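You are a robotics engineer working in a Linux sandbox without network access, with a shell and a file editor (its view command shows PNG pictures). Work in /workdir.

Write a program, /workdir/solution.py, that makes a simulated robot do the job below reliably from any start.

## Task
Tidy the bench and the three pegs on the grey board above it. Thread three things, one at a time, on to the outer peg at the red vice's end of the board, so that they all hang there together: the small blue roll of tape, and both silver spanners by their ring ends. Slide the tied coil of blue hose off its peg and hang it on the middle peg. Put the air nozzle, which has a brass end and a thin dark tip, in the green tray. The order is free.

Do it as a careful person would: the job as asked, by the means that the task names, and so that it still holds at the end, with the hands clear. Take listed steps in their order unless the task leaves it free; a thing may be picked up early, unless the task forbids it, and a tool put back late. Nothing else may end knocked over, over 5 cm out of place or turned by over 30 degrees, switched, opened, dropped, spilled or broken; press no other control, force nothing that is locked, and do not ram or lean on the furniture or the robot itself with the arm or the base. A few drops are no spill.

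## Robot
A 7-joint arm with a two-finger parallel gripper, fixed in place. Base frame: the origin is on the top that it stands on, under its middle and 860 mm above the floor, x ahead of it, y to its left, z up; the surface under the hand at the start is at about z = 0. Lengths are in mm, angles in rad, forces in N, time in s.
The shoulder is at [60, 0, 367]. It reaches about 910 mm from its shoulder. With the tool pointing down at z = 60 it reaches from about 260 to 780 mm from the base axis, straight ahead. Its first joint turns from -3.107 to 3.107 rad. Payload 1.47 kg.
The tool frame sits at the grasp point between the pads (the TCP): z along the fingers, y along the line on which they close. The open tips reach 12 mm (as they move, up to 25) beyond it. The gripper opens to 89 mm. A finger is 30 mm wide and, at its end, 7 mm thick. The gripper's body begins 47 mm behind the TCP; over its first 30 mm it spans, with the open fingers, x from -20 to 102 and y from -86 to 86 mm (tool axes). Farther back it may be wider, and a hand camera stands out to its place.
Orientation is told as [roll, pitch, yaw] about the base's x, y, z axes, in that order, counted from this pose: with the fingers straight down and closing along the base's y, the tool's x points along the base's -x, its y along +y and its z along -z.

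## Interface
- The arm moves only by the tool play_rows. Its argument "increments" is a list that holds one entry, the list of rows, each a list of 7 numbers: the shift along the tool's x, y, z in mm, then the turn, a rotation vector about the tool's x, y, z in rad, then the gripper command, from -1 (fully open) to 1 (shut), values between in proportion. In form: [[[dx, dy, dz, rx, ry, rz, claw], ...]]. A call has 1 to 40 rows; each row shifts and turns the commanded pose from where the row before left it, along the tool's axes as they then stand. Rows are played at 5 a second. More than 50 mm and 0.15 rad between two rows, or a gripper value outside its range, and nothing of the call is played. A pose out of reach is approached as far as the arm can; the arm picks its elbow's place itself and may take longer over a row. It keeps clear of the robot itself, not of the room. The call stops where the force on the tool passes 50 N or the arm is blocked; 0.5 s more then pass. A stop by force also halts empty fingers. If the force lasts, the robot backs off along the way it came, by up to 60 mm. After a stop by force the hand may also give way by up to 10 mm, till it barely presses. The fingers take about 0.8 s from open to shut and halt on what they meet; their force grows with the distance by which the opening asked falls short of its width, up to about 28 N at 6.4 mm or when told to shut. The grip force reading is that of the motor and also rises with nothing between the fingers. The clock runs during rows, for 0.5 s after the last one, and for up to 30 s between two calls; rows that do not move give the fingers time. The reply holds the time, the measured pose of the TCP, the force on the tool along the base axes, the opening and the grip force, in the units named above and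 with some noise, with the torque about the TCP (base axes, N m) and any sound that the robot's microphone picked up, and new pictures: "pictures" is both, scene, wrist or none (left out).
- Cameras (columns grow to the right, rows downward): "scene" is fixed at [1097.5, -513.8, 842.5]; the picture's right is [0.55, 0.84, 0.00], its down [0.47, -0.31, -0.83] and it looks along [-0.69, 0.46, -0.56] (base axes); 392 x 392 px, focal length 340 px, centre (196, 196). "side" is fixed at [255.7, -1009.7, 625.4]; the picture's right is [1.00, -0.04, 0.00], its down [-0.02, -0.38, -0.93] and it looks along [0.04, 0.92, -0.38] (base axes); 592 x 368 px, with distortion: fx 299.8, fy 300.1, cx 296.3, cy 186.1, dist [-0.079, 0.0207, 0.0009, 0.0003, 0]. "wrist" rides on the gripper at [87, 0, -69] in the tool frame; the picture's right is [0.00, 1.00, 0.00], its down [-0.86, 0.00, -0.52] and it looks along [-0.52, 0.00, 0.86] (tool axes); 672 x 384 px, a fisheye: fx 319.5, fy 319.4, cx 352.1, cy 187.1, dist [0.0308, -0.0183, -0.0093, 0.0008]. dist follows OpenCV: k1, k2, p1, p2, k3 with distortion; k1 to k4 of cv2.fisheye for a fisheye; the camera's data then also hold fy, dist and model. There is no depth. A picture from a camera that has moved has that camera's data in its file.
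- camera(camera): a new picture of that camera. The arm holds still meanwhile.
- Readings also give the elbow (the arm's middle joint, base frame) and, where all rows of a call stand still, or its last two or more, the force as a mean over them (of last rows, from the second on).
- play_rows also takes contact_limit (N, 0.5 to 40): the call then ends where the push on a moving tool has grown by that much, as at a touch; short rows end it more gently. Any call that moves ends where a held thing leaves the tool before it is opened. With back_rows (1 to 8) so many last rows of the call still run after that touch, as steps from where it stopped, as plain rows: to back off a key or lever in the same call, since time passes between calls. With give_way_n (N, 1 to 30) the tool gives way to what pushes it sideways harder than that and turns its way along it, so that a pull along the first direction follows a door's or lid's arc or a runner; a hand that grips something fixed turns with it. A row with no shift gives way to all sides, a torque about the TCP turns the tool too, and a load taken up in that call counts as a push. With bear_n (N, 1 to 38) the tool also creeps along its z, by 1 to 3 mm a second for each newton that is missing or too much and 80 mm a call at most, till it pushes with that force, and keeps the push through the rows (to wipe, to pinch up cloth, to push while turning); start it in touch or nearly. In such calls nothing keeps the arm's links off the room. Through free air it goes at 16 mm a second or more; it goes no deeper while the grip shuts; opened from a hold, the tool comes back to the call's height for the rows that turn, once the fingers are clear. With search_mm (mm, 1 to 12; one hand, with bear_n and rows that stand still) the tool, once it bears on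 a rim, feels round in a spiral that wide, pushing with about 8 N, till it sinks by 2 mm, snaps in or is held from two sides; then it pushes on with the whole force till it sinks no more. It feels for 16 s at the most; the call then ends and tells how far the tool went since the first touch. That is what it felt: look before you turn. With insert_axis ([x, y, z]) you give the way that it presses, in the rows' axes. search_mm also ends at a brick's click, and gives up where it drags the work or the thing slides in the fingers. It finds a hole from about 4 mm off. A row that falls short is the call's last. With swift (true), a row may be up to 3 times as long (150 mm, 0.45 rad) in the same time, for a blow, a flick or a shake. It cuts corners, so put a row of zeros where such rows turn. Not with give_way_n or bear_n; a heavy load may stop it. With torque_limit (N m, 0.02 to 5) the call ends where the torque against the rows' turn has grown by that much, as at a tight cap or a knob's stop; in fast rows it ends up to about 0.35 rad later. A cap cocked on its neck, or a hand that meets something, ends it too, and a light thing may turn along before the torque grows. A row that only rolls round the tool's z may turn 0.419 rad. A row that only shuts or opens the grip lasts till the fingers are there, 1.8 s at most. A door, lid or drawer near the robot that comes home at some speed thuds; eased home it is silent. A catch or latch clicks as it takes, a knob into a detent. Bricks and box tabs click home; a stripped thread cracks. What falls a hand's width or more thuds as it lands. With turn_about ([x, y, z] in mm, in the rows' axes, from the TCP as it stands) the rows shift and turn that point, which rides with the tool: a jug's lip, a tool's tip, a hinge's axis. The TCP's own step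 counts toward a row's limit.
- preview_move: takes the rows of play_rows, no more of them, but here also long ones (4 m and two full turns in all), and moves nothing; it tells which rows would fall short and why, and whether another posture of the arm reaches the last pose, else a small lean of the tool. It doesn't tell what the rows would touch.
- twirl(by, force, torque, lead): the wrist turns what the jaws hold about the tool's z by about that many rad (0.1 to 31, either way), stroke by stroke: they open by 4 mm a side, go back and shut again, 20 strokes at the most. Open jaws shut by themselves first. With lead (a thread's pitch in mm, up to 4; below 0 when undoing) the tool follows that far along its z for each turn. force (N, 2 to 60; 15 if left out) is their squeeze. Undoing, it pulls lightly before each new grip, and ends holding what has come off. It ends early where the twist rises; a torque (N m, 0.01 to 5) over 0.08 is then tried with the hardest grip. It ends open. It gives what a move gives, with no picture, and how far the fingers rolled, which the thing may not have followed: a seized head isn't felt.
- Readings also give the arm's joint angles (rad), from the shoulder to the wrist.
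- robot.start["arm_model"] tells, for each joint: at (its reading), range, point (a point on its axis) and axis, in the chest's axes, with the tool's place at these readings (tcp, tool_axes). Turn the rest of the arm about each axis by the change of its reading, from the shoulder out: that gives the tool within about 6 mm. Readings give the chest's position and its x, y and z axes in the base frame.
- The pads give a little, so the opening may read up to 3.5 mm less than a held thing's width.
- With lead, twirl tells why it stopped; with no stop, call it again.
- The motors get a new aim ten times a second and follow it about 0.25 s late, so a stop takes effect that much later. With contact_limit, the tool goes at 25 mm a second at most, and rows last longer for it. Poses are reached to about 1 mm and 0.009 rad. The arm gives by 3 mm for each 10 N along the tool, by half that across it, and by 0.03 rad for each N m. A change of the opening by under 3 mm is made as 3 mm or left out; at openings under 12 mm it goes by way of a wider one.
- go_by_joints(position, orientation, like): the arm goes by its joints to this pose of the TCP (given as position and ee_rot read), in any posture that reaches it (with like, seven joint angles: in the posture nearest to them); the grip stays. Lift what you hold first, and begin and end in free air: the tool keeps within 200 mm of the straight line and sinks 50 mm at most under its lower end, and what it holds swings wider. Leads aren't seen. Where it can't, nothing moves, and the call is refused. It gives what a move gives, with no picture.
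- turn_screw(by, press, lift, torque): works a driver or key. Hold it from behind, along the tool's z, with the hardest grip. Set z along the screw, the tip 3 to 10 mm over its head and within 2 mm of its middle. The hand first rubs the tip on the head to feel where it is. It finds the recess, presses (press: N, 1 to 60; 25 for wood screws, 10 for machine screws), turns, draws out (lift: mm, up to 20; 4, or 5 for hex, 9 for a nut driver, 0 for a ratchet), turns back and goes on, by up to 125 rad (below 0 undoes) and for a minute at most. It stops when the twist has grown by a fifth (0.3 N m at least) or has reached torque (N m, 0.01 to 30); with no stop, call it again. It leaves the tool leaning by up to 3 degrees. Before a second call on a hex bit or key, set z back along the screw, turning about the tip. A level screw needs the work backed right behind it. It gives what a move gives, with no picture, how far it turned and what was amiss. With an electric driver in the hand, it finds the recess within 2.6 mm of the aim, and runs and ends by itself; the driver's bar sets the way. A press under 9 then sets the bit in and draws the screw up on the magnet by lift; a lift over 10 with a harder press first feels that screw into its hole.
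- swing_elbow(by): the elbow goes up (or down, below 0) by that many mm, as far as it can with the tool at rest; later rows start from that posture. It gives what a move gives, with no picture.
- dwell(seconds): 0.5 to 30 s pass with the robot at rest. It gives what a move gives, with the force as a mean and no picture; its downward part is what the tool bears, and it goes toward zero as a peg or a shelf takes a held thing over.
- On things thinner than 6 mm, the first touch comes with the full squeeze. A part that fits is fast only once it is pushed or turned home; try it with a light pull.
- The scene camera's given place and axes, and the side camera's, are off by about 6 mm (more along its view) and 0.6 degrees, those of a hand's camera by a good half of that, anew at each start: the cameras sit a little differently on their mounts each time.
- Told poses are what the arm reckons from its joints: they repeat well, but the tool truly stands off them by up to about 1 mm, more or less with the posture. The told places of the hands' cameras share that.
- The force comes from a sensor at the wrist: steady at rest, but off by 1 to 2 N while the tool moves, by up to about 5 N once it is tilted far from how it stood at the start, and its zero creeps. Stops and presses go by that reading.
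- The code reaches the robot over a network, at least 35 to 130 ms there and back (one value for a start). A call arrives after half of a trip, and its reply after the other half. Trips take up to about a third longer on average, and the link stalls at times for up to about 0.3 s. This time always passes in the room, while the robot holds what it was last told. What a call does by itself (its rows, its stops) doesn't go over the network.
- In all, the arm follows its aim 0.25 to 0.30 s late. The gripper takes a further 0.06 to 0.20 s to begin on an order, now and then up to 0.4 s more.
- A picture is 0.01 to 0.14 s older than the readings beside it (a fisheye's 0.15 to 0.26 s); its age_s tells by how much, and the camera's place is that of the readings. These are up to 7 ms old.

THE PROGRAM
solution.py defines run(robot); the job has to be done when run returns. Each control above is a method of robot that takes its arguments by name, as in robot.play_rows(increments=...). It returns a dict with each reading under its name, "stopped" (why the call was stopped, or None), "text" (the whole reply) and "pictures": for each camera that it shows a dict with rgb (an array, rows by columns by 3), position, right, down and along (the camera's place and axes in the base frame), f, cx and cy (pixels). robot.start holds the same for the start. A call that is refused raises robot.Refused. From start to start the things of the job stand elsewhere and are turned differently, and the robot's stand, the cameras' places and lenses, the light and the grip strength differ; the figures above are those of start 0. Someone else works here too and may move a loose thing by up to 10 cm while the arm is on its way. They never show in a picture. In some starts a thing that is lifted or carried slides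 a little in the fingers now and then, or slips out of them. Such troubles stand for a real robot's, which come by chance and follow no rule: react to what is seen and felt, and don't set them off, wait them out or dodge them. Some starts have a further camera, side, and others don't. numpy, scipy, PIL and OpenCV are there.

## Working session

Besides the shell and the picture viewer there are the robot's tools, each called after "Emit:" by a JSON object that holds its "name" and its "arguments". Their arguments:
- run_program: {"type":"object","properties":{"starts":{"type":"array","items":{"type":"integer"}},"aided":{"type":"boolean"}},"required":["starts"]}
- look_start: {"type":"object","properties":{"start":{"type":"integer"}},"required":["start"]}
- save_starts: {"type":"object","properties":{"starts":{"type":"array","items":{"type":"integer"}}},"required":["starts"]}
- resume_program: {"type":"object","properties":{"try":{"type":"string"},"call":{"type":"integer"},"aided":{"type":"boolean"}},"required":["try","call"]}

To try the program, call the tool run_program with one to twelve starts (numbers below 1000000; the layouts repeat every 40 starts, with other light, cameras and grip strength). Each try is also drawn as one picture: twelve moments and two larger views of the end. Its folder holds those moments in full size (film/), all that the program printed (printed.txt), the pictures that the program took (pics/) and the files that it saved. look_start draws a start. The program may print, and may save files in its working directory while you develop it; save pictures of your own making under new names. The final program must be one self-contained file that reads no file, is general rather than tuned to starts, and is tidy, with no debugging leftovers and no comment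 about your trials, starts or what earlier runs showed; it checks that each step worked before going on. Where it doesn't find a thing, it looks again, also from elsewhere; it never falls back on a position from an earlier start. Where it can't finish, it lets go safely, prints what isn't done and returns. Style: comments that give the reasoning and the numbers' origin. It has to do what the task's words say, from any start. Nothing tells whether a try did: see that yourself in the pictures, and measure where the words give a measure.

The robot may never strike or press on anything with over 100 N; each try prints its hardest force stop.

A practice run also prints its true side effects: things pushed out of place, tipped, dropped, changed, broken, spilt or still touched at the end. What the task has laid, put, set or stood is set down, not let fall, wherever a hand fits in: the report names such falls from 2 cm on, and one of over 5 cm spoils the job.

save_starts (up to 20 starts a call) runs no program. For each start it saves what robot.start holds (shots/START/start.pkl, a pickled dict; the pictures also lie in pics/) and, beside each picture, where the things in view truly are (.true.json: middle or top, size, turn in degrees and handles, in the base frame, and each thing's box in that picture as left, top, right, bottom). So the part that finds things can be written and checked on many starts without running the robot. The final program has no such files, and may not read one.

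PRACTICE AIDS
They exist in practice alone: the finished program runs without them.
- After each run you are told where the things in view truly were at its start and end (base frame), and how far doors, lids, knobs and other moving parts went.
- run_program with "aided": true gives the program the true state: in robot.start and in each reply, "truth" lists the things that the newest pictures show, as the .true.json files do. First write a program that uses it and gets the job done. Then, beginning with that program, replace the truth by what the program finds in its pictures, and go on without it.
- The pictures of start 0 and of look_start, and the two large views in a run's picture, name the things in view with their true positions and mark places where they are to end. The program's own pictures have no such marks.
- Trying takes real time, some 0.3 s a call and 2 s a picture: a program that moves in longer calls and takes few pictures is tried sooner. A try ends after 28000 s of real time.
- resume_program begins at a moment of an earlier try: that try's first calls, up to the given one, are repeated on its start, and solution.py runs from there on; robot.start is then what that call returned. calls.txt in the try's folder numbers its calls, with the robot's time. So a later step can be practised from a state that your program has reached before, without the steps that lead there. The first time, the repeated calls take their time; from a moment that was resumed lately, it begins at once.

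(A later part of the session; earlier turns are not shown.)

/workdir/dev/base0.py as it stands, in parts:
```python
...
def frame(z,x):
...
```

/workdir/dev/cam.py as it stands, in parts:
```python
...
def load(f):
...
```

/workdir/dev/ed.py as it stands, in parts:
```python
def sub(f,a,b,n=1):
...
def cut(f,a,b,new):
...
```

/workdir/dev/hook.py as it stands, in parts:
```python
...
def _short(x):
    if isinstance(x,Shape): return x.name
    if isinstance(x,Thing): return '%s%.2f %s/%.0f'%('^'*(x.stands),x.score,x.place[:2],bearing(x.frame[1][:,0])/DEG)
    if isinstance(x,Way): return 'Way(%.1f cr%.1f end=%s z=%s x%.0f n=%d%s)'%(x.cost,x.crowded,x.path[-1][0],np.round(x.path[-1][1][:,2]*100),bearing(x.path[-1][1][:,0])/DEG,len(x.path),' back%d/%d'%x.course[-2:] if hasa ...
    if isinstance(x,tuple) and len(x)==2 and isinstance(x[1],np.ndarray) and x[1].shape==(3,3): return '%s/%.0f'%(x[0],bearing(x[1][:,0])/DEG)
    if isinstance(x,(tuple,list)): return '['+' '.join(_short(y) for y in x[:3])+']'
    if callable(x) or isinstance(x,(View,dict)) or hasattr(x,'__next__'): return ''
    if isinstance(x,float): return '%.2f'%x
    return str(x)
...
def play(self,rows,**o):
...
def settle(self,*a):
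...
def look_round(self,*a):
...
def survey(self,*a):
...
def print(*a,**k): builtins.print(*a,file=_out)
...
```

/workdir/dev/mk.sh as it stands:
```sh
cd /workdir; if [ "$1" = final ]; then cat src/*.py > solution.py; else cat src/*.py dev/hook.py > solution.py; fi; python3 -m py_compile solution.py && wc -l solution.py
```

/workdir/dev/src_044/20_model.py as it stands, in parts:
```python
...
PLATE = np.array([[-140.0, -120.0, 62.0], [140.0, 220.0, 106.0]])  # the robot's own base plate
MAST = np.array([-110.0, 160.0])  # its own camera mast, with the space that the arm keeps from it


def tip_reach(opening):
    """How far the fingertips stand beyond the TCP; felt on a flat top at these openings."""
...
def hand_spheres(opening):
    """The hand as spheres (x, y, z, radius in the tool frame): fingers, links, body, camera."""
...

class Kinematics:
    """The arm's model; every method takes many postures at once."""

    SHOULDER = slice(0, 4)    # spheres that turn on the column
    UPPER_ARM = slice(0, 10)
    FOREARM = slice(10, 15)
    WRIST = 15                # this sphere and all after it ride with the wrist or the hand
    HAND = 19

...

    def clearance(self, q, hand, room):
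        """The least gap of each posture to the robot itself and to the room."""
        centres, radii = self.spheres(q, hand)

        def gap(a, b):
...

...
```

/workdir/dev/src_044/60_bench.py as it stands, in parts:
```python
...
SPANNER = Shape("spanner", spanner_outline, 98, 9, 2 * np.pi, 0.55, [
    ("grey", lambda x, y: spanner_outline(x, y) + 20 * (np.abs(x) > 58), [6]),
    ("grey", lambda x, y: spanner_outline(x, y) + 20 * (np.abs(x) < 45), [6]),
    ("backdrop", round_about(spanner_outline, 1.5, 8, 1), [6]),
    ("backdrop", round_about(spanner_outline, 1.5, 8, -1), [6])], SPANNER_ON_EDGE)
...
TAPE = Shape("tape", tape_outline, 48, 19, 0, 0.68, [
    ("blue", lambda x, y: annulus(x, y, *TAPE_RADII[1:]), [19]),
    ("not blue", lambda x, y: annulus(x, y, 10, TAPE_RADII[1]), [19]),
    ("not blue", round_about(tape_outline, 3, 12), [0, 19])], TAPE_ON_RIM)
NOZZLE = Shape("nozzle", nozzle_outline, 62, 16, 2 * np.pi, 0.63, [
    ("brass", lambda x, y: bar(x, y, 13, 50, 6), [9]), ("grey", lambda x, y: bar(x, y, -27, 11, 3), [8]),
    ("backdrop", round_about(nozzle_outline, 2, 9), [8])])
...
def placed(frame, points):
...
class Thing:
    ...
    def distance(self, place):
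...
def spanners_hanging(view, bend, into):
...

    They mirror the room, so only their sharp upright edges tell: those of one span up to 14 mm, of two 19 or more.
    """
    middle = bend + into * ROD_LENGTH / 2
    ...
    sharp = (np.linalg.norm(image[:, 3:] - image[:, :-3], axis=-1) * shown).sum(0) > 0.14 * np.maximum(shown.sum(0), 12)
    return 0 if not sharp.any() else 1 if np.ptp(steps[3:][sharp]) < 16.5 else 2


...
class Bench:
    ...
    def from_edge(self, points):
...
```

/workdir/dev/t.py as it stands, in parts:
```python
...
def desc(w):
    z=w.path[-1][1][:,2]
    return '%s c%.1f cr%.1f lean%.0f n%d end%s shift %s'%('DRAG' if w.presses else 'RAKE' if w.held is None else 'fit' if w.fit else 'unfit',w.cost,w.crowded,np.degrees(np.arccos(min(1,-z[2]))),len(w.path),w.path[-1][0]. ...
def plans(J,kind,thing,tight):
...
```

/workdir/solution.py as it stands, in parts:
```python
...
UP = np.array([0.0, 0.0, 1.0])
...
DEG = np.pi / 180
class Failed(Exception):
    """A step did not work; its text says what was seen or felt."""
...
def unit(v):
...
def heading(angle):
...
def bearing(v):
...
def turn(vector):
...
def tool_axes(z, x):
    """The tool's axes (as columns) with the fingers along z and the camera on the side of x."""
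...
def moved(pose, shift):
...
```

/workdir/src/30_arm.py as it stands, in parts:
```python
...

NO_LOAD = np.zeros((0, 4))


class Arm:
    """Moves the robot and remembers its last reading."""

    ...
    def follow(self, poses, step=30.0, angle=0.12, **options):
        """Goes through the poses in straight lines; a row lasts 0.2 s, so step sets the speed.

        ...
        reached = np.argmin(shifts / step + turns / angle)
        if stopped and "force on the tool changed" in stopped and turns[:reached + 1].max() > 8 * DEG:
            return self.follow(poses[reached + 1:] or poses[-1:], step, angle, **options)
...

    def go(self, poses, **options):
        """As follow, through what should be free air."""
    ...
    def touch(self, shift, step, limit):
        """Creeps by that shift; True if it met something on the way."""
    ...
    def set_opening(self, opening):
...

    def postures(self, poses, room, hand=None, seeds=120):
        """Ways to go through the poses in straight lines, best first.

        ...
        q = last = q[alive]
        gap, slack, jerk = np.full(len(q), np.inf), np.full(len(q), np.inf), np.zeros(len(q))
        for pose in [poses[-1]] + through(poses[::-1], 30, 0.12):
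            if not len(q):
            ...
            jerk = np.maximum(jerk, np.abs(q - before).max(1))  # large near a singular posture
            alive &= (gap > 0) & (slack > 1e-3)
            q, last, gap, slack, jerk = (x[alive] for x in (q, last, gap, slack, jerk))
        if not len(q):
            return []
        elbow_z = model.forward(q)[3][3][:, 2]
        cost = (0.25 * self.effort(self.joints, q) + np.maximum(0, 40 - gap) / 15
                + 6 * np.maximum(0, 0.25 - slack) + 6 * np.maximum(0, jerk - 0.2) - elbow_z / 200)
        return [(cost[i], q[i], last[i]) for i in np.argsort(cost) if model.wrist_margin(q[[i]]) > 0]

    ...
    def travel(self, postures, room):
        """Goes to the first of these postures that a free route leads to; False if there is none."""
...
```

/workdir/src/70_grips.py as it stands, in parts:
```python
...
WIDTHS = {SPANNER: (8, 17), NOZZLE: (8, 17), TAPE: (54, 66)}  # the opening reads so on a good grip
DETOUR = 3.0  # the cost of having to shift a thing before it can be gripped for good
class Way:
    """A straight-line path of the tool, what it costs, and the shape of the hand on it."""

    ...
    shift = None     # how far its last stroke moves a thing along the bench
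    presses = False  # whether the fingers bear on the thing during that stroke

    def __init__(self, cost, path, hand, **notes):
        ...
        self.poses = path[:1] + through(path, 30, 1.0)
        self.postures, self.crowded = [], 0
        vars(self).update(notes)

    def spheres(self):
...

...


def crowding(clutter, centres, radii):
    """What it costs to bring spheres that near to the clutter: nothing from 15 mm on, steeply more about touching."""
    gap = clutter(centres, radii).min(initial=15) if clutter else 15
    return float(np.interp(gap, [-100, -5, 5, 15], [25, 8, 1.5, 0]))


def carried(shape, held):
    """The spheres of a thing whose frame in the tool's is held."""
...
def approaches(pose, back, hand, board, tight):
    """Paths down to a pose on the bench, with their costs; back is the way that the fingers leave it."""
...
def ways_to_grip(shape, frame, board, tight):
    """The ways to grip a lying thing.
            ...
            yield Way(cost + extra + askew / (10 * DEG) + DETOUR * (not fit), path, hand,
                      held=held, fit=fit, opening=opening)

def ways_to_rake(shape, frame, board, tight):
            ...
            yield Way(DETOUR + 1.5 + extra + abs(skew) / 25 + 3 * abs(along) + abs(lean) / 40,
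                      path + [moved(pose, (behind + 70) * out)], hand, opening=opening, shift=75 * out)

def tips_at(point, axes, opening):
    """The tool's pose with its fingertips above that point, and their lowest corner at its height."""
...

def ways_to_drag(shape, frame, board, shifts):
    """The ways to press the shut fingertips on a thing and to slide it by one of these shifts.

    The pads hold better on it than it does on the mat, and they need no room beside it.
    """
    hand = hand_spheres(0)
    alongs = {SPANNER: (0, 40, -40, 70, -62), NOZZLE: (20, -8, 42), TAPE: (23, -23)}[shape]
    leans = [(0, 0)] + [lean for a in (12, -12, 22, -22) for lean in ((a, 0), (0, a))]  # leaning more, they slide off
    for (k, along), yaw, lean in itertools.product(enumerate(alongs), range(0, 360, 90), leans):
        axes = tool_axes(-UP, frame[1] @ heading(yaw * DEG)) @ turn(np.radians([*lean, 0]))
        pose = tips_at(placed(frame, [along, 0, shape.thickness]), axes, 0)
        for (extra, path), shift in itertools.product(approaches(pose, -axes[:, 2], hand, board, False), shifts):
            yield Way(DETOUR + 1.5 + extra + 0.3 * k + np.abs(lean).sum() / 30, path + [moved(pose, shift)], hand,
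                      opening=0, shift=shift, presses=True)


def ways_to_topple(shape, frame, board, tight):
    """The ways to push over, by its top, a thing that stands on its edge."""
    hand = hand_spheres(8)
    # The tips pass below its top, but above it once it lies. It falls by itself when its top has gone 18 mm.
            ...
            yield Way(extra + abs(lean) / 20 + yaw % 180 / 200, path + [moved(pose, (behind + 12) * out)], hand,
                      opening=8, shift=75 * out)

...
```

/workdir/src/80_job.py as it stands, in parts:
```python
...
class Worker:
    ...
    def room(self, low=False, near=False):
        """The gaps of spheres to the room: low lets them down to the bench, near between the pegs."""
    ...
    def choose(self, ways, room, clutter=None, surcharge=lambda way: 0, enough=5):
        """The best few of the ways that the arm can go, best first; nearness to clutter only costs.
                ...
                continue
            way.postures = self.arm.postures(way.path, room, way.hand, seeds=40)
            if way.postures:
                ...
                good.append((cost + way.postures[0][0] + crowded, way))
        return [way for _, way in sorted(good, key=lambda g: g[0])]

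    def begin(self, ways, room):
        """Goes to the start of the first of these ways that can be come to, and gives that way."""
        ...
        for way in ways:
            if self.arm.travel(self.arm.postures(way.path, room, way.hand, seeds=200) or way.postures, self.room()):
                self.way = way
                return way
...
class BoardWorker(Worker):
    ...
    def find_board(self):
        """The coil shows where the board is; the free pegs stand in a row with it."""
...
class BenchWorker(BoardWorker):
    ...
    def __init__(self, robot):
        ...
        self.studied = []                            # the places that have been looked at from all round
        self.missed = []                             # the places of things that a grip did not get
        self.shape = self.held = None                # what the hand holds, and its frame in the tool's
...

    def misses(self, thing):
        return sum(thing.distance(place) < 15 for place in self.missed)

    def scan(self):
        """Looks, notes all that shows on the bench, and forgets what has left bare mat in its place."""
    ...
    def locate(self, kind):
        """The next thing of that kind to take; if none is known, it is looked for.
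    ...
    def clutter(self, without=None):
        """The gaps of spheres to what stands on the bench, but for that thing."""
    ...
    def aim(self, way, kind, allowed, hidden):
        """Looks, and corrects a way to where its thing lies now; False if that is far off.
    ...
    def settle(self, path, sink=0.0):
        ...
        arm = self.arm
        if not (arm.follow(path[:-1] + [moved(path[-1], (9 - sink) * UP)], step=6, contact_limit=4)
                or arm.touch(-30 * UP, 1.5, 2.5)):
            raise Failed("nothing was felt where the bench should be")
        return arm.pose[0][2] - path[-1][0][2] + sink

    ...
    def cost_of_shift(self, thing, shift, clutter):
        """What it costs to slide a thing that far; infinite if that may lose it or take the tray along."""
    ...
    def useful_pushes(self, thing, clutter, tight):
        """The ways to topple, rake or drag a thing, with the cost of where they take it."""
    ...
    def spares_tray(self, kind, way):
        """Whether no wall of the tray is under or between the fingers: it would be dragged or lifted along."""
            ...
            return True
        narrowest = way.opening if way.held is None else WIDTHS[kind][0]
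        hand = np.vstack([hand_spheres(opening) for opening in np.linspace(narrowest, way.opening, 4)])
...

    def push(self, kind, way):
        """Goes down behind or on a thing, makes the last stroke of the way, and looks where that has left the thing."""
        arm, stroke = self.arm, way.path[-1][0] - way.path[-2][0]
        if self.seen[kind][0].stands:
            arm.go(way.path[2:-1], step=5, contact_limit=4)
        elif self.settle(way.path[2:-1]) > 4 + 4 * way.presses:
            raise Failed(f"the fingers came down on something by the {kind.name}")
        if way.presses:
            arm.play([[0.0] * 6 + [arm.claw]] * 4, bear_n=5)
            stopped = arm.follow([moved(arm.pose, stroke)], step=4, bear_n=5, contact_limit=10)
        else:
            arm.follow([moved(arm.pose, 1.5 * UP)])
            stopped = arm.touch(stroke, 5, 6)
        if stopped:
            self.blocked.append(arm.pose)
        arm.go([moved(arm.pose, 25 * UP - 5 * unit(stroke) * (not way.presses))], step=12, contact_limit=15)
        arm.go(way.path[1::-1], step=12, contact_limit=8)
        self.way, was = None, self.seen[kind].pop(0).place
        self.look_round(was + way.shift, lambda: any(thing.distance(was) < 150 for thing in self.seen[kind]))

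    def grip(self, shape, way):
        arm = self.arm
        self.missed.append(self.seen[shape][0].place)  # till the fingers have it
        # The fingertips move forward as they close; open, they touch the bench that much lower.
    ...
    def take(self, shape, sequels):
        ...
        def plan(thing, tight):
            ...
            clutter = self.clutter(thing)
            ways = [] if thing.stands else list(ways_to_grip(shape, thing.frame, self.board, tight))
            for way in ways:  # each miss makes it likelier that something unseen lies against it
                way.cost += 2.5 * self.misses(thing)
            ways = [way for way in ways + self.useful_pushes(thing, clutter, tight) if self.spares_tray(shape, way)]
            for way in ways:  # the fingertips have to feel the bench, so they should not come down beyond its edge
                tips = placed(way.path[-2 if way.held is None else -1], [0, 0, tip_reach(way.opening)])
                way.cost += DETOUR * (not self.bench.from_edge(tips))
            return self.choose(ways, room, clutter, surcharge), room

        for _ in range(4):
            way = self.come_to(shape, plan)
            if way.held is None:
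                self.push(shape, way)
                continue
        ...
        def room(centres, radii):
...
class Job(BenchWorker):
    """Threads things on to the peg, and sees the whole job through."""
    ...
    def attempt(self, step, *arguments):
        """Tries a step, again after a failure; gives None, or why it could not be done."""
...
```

```bash
cd /workdir; python3 - <<'E'
exec(open('dev/ed.py').read())
sub('60_bench.py',"""    They mirror the room, so only their sharp upright edges tell: those of one span up to 14 mm, of two 19 or more.
""","""    They mirror the room, so only their sharp upright edges tell: those of one span 10 to 14 mm, of two 16 to 23.
""")
sub('60_bench.py',"np.ptp(steps[3:][sharp]) < 16.5","np.ptp(steps[3:][sharp]) < 15.2")
# postures mind the clutter
sub('30_arm.py','''    def postures(self, poses, room, hand=None, seeds=120):''','''    def postures(self, poses, room, hand=None, clutter=None, seeds=120):''')
sub('30_arm.py','''        gap, slack, jerk = np.full(len(q), np.inf), np.full(len(q), np.inf), np.zeros(len(q))
''','''        (gap, slack), (jerk, crowded) = np.full((2, len(q)), np.inf), np.zeros((2, len(q)))
''')
sub('30_arm.py','''            alive &= (gap > 0) & (slack > 1e-3)
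            q, last, gap, slack, jerk = (x[alive] for x in (q, last, gap, slack, jerk))
''','''            crowded = np.maximum(crowded, model.crowding(q, clutter))
            alive &= (gap > 0) & (slack > 1e-3)
            q, last, gap, slack, jerk, crowded = (x[alive] for x in (q, last, gap, slack, jerk, crowded))
''')
sub('30_arm.py',"np.maximum(0, 40 - gap) / 15\n","np.maximum(0, 40 - gap) / 15 + crowded\n")
sub('20_model.py','''    def clearance(self, q, hand, room):''','''    def crowding(self, q, clutter):
        """What each posture costs for bringing the links near the clutter.

        The arm does not feel a touch there, and picks its elbow's place itself, so they count as 10 mm thicker.
        """
        if not clutter:
            return np.zeros(len(q))
        centres, radii = self.spheres(q, NO_LOAD)
        return cost_of_gap(clutter(centres[:, self.SHOULDER.stop:], radii[self.SHOULDER.stop:] + 10).min(1))

    def clearance(self, q, hand, room):''')
sub('20_model.py','''class Kinematics:''','''def cost_of_gap(gap):
    """What it costs to come that near to the clutter: nothing from 15 mm on, steeply more about touching."""
    return np.interp(gap, [-100, -5, 5, 15], [25, 8, 1.5, 0])


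class Kinematics:''')
sub('30_arm.py','''NO_LOAD = np.zeros((0, 4))


''','')
sub('20_model.py','''space that the arm keeps from it
''','''space that the arm keeps from it
NO_LOAD = np.zeros((0, 4))        # no spheres: an empty hand
''')
cut('70_grips.py','def crowding(','def carried(','''def crowding(clutter, centres, radii):
    return float(cost_of_gap(clutter(centres, radii).min(initial=15))) if clutter else 0.0


''')
cut('80_job.py','            way.postures = self.arm.postures(way.path, room, way.hand, seeds=40)','        return [way for _, way in sorted(good','''            way.clutter, way.postures = clutter, self.arm.postures(way.path, room, way.hand, clutter, seeds=40)
            if way.postures:
                effort, _, last = way.postures[0]
                way.crowded = max(way.crowded, self.arm.model.crowding(last[None], clutter)[0])
                good.append((cost + effort, way))
''')
sub('80_job.py','''            if self.arm.travel(self.arm.postures(way.path, room, way.hand, seeds=200) or way.postures, self.room()):
''','''            postures = way.postures + self.arm.postures(way.path, room, way.hand, way.clutter, seeds=200)
            if self.arm.travel(sorted(postures, key=lambda posture: posture[0]), self.room()):
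''')
sub('70_grips.py',"        self.postures, self.crowded = [], 0\n","        self.postures, self.clutter, self.crowded = [], None, 0\n")
# blocked is no touch
cut('80_job.py','''        if not (arm.follow(path[:-1] + [moved(path[-1], (9 - sink) * UP)]''','''        return arm.pose[0][2] - path[-1][0][2] + sink''','''        stopped = (arm.follow(path[:-1] + [moved(path[-1], (9 - sink) * UP)], step=6, contact_limit=4)
                   or arm.follow([moved(arm.pose, -30 * UP)], step=1.5, contact_limit=2.5))
        if not felt(stopped):
            raise Failed(stopped or "nothing was felt where the bench should be")
''')
sub('30_arm.py','''if stopped and "force on the tool changed" in stopped and turns''','''if felt(stopped) and turns''')
sub('30_arm.py','''class Arm:''','''def felt(stopped):
    """Whether a call was ended by its contact limit, not by a blocked arm or a lost load."""
    return "force on the tool changed" in (stopped or "")


class Arm:''')
# manners and their failures
sub('70_grips.py','''    presses = False  # whether the fingers bear on the thing during that stroke
''','''    manner = None    # "grip", "rake", "drag" or "topple"
''')
sub('70_grips.py',"held=held, fit=fit, opening=opening)",'held=held, fit=fit, opening=opening, manner="grip")')
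sub('70_grips.py',"""hand, opening=opening, shift=75 * out)""","""hand, opening=opening, shift=75 * out, manner="rake")""")
sub('70_grips.py',"""opening=8, shift=75 * out)""","""opening=8, shift=75 * out, manner="topple")""")
cut('70_grips.py','def ways_to_drag(','def ways_to_topple(','''def ways_to_drag(shape, frame, board, shifts):
    """The ways to press the fingertips on a thing and to slide it by one of these shifts.

    The pads hold better on it than it does on the mat, and they need no room beside it. The round nozzle is
    held in the groove between them. Leaning across a thing, they slide off it.
    """
    opening, top = (8, 12) if shape is NOZZLE else (0, shape.thickness - 3 * (shape is SPANNER))
    hand = hand_spheres(opening)
    alongs = {SPANNER: (0, 40, -40, 70, -62), NOZZLE: (20, -8), TAPE: (23, -23)}[shape]
    for (k, along), yaw, lean, across in itertools.product(
            enumerate(alongs), (0, 180) if shape is NOZZLE else (0, 90, 180, 270), (0, 15, -15, 30, -30), (0, 12, -12)):
        axes = frame[1] @ turn([across * DEG, 0, 0]) @ turn([0, lean * DEG, 0]) @ tool_axes(-UP, heading(yaw * DEG))
        pose = tips_at(placed(frame, [along, 0, top]), axes, opening)
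        for (extra, path), shift in itertools.product(approaches(pose, -axes[:, 2], hand, board, False), shifts):
            yield Way(DETOUR + 2 + extra + 0.3 * k + abs(lean) / 20 + abs(across) / 10, path + [moved(pose, shift)],
                      hand, opening=opening, shift=shift, manner="drag")


''')
sub('80_job.py','''    def misses(self, thing):
        return sum(thing.distance(place) < 15 for place in self.missed)
''','''    def misses(self, thing):
        """The manners in which the hand has failed to move a thing from about where it lies."""
        return [manner for place, manner in self.missed if thing.distance(place) < 25]
''')
sub('80_job.py','''        self.missed = []                             # the places of things that a grip did not get''','''        self.missed = []                             # (place, manner) of the grips and pushes that did not work''')
cut('80_job.py','    def push(','    def grip(','''    def push(self, kind, way):
        """Goes down behind or on a thing, makes the last stroke of the way, and looks where that has left the thing."""
        arm, stroke, was = self.arm, way.path[-1][0] - way.path[-2][0], self.seen[kind][0].place
        self.missed.append((was, way.manner))  # which counts only if it is found there again
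        if way.manner == "topple":
            arm.go(way.path[2:-1], step=5, contact_limit=4)
        elif self.settle(way.path[2:-1]) > (8 if way.manner == "drag" else 4):
            raise Failed(f"the fingers came down on something by the {kind.name}")
        if way.manner == "drag":
            stopped = (arm.play([[0.0] * 6 + [arm.claw]] * 4, bear_n=5)
                       or arm.follow([moved(arm.pose, stroke)], step=4, bear_n=5, contact_limit=10))
        else:
            arm.follow([moved(arm.pose, 1.5 * UP)])
            stopped = arm.touch(stroke, 5, 6)
        if stopped:
            self.blocked.append(arm.pose)
        arm.follow([moved(arm.pose, 25 * UP - 5 * unit(stroke) * (way.manner != "drag"))], step=12, contact_limit=15)
        arm.go(way.path[1::-1], step=12, contact_limit=8)
        self.way = None
        self.seen[kind].pop(0)
        self.look_round(was + way.shift, lambda: any(thing.distance(was) < 150 for thing in self.seen[kind]))

''')
sub('80_job.py','''        self.missed.append(self.seen[shape][0].place)  # till the fingers have it''','''        self.missed.append((self.seen[shape][0].place, way.manner))  # till the fingers have it''')
cut('80_job.py','''            ways = [] if thing.stands else list(ways_to_grip(''','''            return self.choose(ways, room, clutter, surcharge), room''','''            ways = [] if thing.stands else list(ways_to_grip(shape, thing.frame, self.board, tight))
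            ways = [way for way in ways + self.useful_pushes(thing, clutter, tight) if self.spares_tray(shape, way)]
            misses = self.misses(thing)
            for way in ways:
                way.cost += 2.5 * misses.count(way.manner)  # with each, something unseen is likelier to be in the way
                # The fingertips have to feel the bench, so they should not come down beyond its edge.
                tips = placed(way.path[-1 if way.manner == "grip" else -2], [0, 0, tip_reach(way.opening)])
                way.cost += DETOUR * (not self.bench.from_edge(tips))
''')
sub('80_job.py',"            if way.held is None:\n                self.push","            if way.manner != \"grip\":\n                self.push")
sub('80_job.py','''narrowest = way.opening if way.held is None else WIDTHS[kind][0]''','''narrowest = WIDTHS[kind][0] if way.manner == "grip" else way.opening''')
sub('dev/hook.py',"(' DRAG' if x.presses else ' RAKE')","' '+x.manner.upper()")
sub('dev/t.py',"'DRAG' if w.presses else 'RAKE' if w.held is None else","w.manner if w.held is None else")
E
cat > dev/drag.py <<'E'
# ---- probe: drag things by their tops
def work(self):
    self.find_board(); self.survey(lambda: len(self.seen[SPANNER]) > 1 and all(self.seen.values()))
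    arm=self.arm; room=self.room(low=True)
    for shape,cases in ((NOZZLE,((0,0,90),(30,0,0),(30,0,90),(30,12,45),(15,12,90),(0,12,0),(30,12,0),(15,0,60))),(SPANNER,((30,0,45),(30,12,90),(15,12,0)))):
        for lean,across,dirn in cases:
            thing=self.locate(shape); frame=thing.frame; clutter=self.clutter(thing)
            shifts=[50*frame[1]@heading(a*DEG) for a in (dirn,-dirn,180+dirn,180-dirn)]
            ways=[]
            for w in ways_to_drag(shape,frame,self.board,shifts):
                z=frame[1].T@w.path[-1][1][:,2]
                if abs(abs(np.arcsin(z[0]))/DEG-lean)<2 and abs(abs(np.arctan2(z[1],-z[2]))/DEG-across)<2:
                    w.cost+=2*self.cost_of_shift(thing,w.shift,clutter); ways.append(w)
            try:
                way=self.begin(self.choose([w for w in ways if w.cost<99],room,clutter),room)
                self.aim(way,shape,9,0.4); arm.set_opening(way.opening); arm.go(way.path[1:2],step=10,contact_limit=5); self.aim(way,shape,9,0.6)
                was=self.seen[shape][0]; self.push(shape,way)
                now=min(self.seen[shape],key=lambda t:t.distance(was.place)); self.seen[shape].remove(now); self.seen[shape].insert(0,now)
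                builtins.print(shape.name,lean,across,dirn,'z',way.path[-1][1][:,2]*100,'shift',way.shift[:2],'thing',(now.place-was.place)[:2],'turn %.0f'%((bearing(now.frame[1][:,0])-bearing(was.frame[1][:,0]))/DEG))
            except Failed as e: builtins.print(shape.name,lean,across,dirn,'failed',e); self.attempt(lambda:None)
Job.work=work
E
cat src/*.py dev/hook.py dev/drag.py > solution.py; python3 -m py_compile solution.py; python3 dev/t.py
```

```text
cpu 3.3
   fit c6.2 cr2.2 lean57 n3 end[ 739. -117.   27.] shift None
   fit c6.0 cr2.2 lean57 n3 end[ 739. -117.   27.] shift None
   fit c6.7 cr2.2 lean57 n3 end[ 739. -117.   27.] shift None
   fit c6.7 cr2.2 lean57 n3 end[ 739. -117.   27.] shift None
   fit c6.7 cr2.2 lean57 n3 end[ 739. -117.   27.] shift None
cpu 3.3
   drag c5.9 cr11.4 lean19 n4 end[731. -46.  42.] shift [-65.  25.]
   drag c6.0 cr11.4 lean19 n4 end[752. -16.  42.] shift [-44.  54.]
   drag c6.5 cr11.0 lean19 n4 end[753. -28.  42.] shift [-65.  25.]
   drag c6.6 cr11.0 lean19 n4 end[774.   1.  42.] shift [-44.  54.]
   drag c6.2 cr11.4 lean19 n4 end[731. -46.  42.] shift [-65.  25.]
```

Emit:
{"name": "run_program", "arguments": {"starts": [19], "aided": true}}

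```text
start 19: the program ran to its end; ended at 668 s after 274 calls; force stops 0; side effects: none; picture: runs/049_start19/film.png
truly, at the start (base frame, mm): insulating tape middle [318.0, -50.0, 10.0], turned 15.0 degrees; right peg top [520.0, 580.0, 463.0], turned 0.0 degrees; spanner middle [238.0, 89.0, 4.0], turned 88.0 degrees; spanner middle [490.0, 215.0, 4.0], turned 168.0 degrees; tied hose coil middle [200.0, 582.0, 405.0], turned 0.0 degrees; middle peg top [360.0, 580.0, 463.0], turned 0.0 degrees; brass air nozzle middle [624.0, 81.0, 7.0], turned -143.0 degrees; green pass tray middle [704.0, -45.0, 15.0], turned 94.0 degrees
truly, at the end (base frame, mm): insulating tape middle [318.0, -50.0, 10.0], turned 15.0 degrees; right peg top [520.0, 580.0, 463.0], turned 0.0 degrees; spanner middle [238.0, 89.0, 4.0], turned 88.0 degrees; spanner middle [394.0, 163.0, 4.0], turned -165.0 degrees; tied hose coil middle [200.0, 582.0, 405.0], turned 0.0 degrees; middle peg top [360.0, 580.0, 463.0], turned 0.0 degrees; brass air nozzle middle [500.0, 110.0, 7.0], turned -122.0 degrees; green pass tray middle [704.0, -45.0, 15.0], turned 94.0 degrees; gauge plunger middle [390.0, 350.0, 125.0], slid to -0.0 (shut 0.0, open 40.0); steel setting disc middle [300.0, 215.0, 5.0], turned 0.0 degrees; throttle knob middle [160.0, 385.0, 41.0], turned to 90.0 degrees (shut -90.0, open 90.0); hex key middle [50.0, 160.0, 3.0], turned 8.0 degrees; flat screwdriver middle [100.0, 290.0, 15.0], turned 3.0 degrees; hand valve lever middle [63.0, 387.0, 94.0], turned to -20.0 degrees (shut -20.0, open 20.0)
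truly, parts that move: red air valve lever turns from 90 (shut) to 0 (open) degrees: 0 at the start, 0 to 0 on the way, 0 at the end; gauge plunger slides from 0 (shut) to 40 (open) mm: -0 at the start, -0 to -0 on the way, -0 at the end; hand valve lever turns from -20 (shut) to 20 (open) degrees: -20 at the start, -20 to -20 on the way, -20 at the end; vice jaw slides from 0 (shut) to 80 (open) mm: -0 at the start, -0 to -0 on the way, -0 at the end; throttle knob turns from -90 (shut) to 90 (open) degrees: 90 at the start, 90 to 90 on the way, 90 at the end; vice screw bar turns from 0 (shut) to 200 (open) degrees: -0 at the start, -0 to -0 on the way, -0 at the end; test cylinder rod slides from 0 (shut) to 60 (open) mm: 0 at the start, 0 to 0 on the way, 0 at the end
nozzle 0 0 90 z [   0.    0. -100.] shift [-29.1  40.6] thing [-28.   34.1] turn 2
nozzle 30 0 0 z [ 39.9  30.1 -86.6] shift [-39.1 -31.2] thing [-33.1 -23.5] turn 1
nozzle 30 0 90 z [ 39.7  30.4 -86.6] shift [-30.5  39.6] thing [-30.1  39.5] turn -0
nozzle 30 12 45 z [ 29.6  44.2 -84.7] shift [-49.6   6.6] thing [-47.6  14.8] turn -1
nozzle 15 12 90 z [  9.8  31.3 -94.5] shift [ 29.  -40.7] thing [ 27.3 -36.6] turn 0
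nozzle 0 12 0 z [ 11.8 -17.1 -97.8] shift [-41.1 -28.5] thing [-38.  -26.1] turn -0
nozzle 30 12 0 z [-31.  -43.2 -84.7] shift [41.2 28.3] thing [-28.4  30.4] turn 26
nozzle 15 0 60 z [-13.4 -22.2 -96.6] shift [50.   0.2] thing [48.4  2.1] turn -1
spanner 30 0 45 z [-48.8  10.8 -86.6] shift [ 27.3 -41.9] thing [ 25.  -36.9] turn -1
spanner 30 12 90 z [-44.1  29.6 -84.7] shift [-11.9 -48.6] thing [-11.5 -47.6] turn 29
spanner 15 12 0 z [-30.1  12.8 -94.5] shift [-48.3 -12.8] thing [-46.4 -12.3] turn 0
 667.9  END views 49 cpu 101
```

```bash
cd /workdir; sh dev/mk.sh
```

```text
2163 solution.py
```

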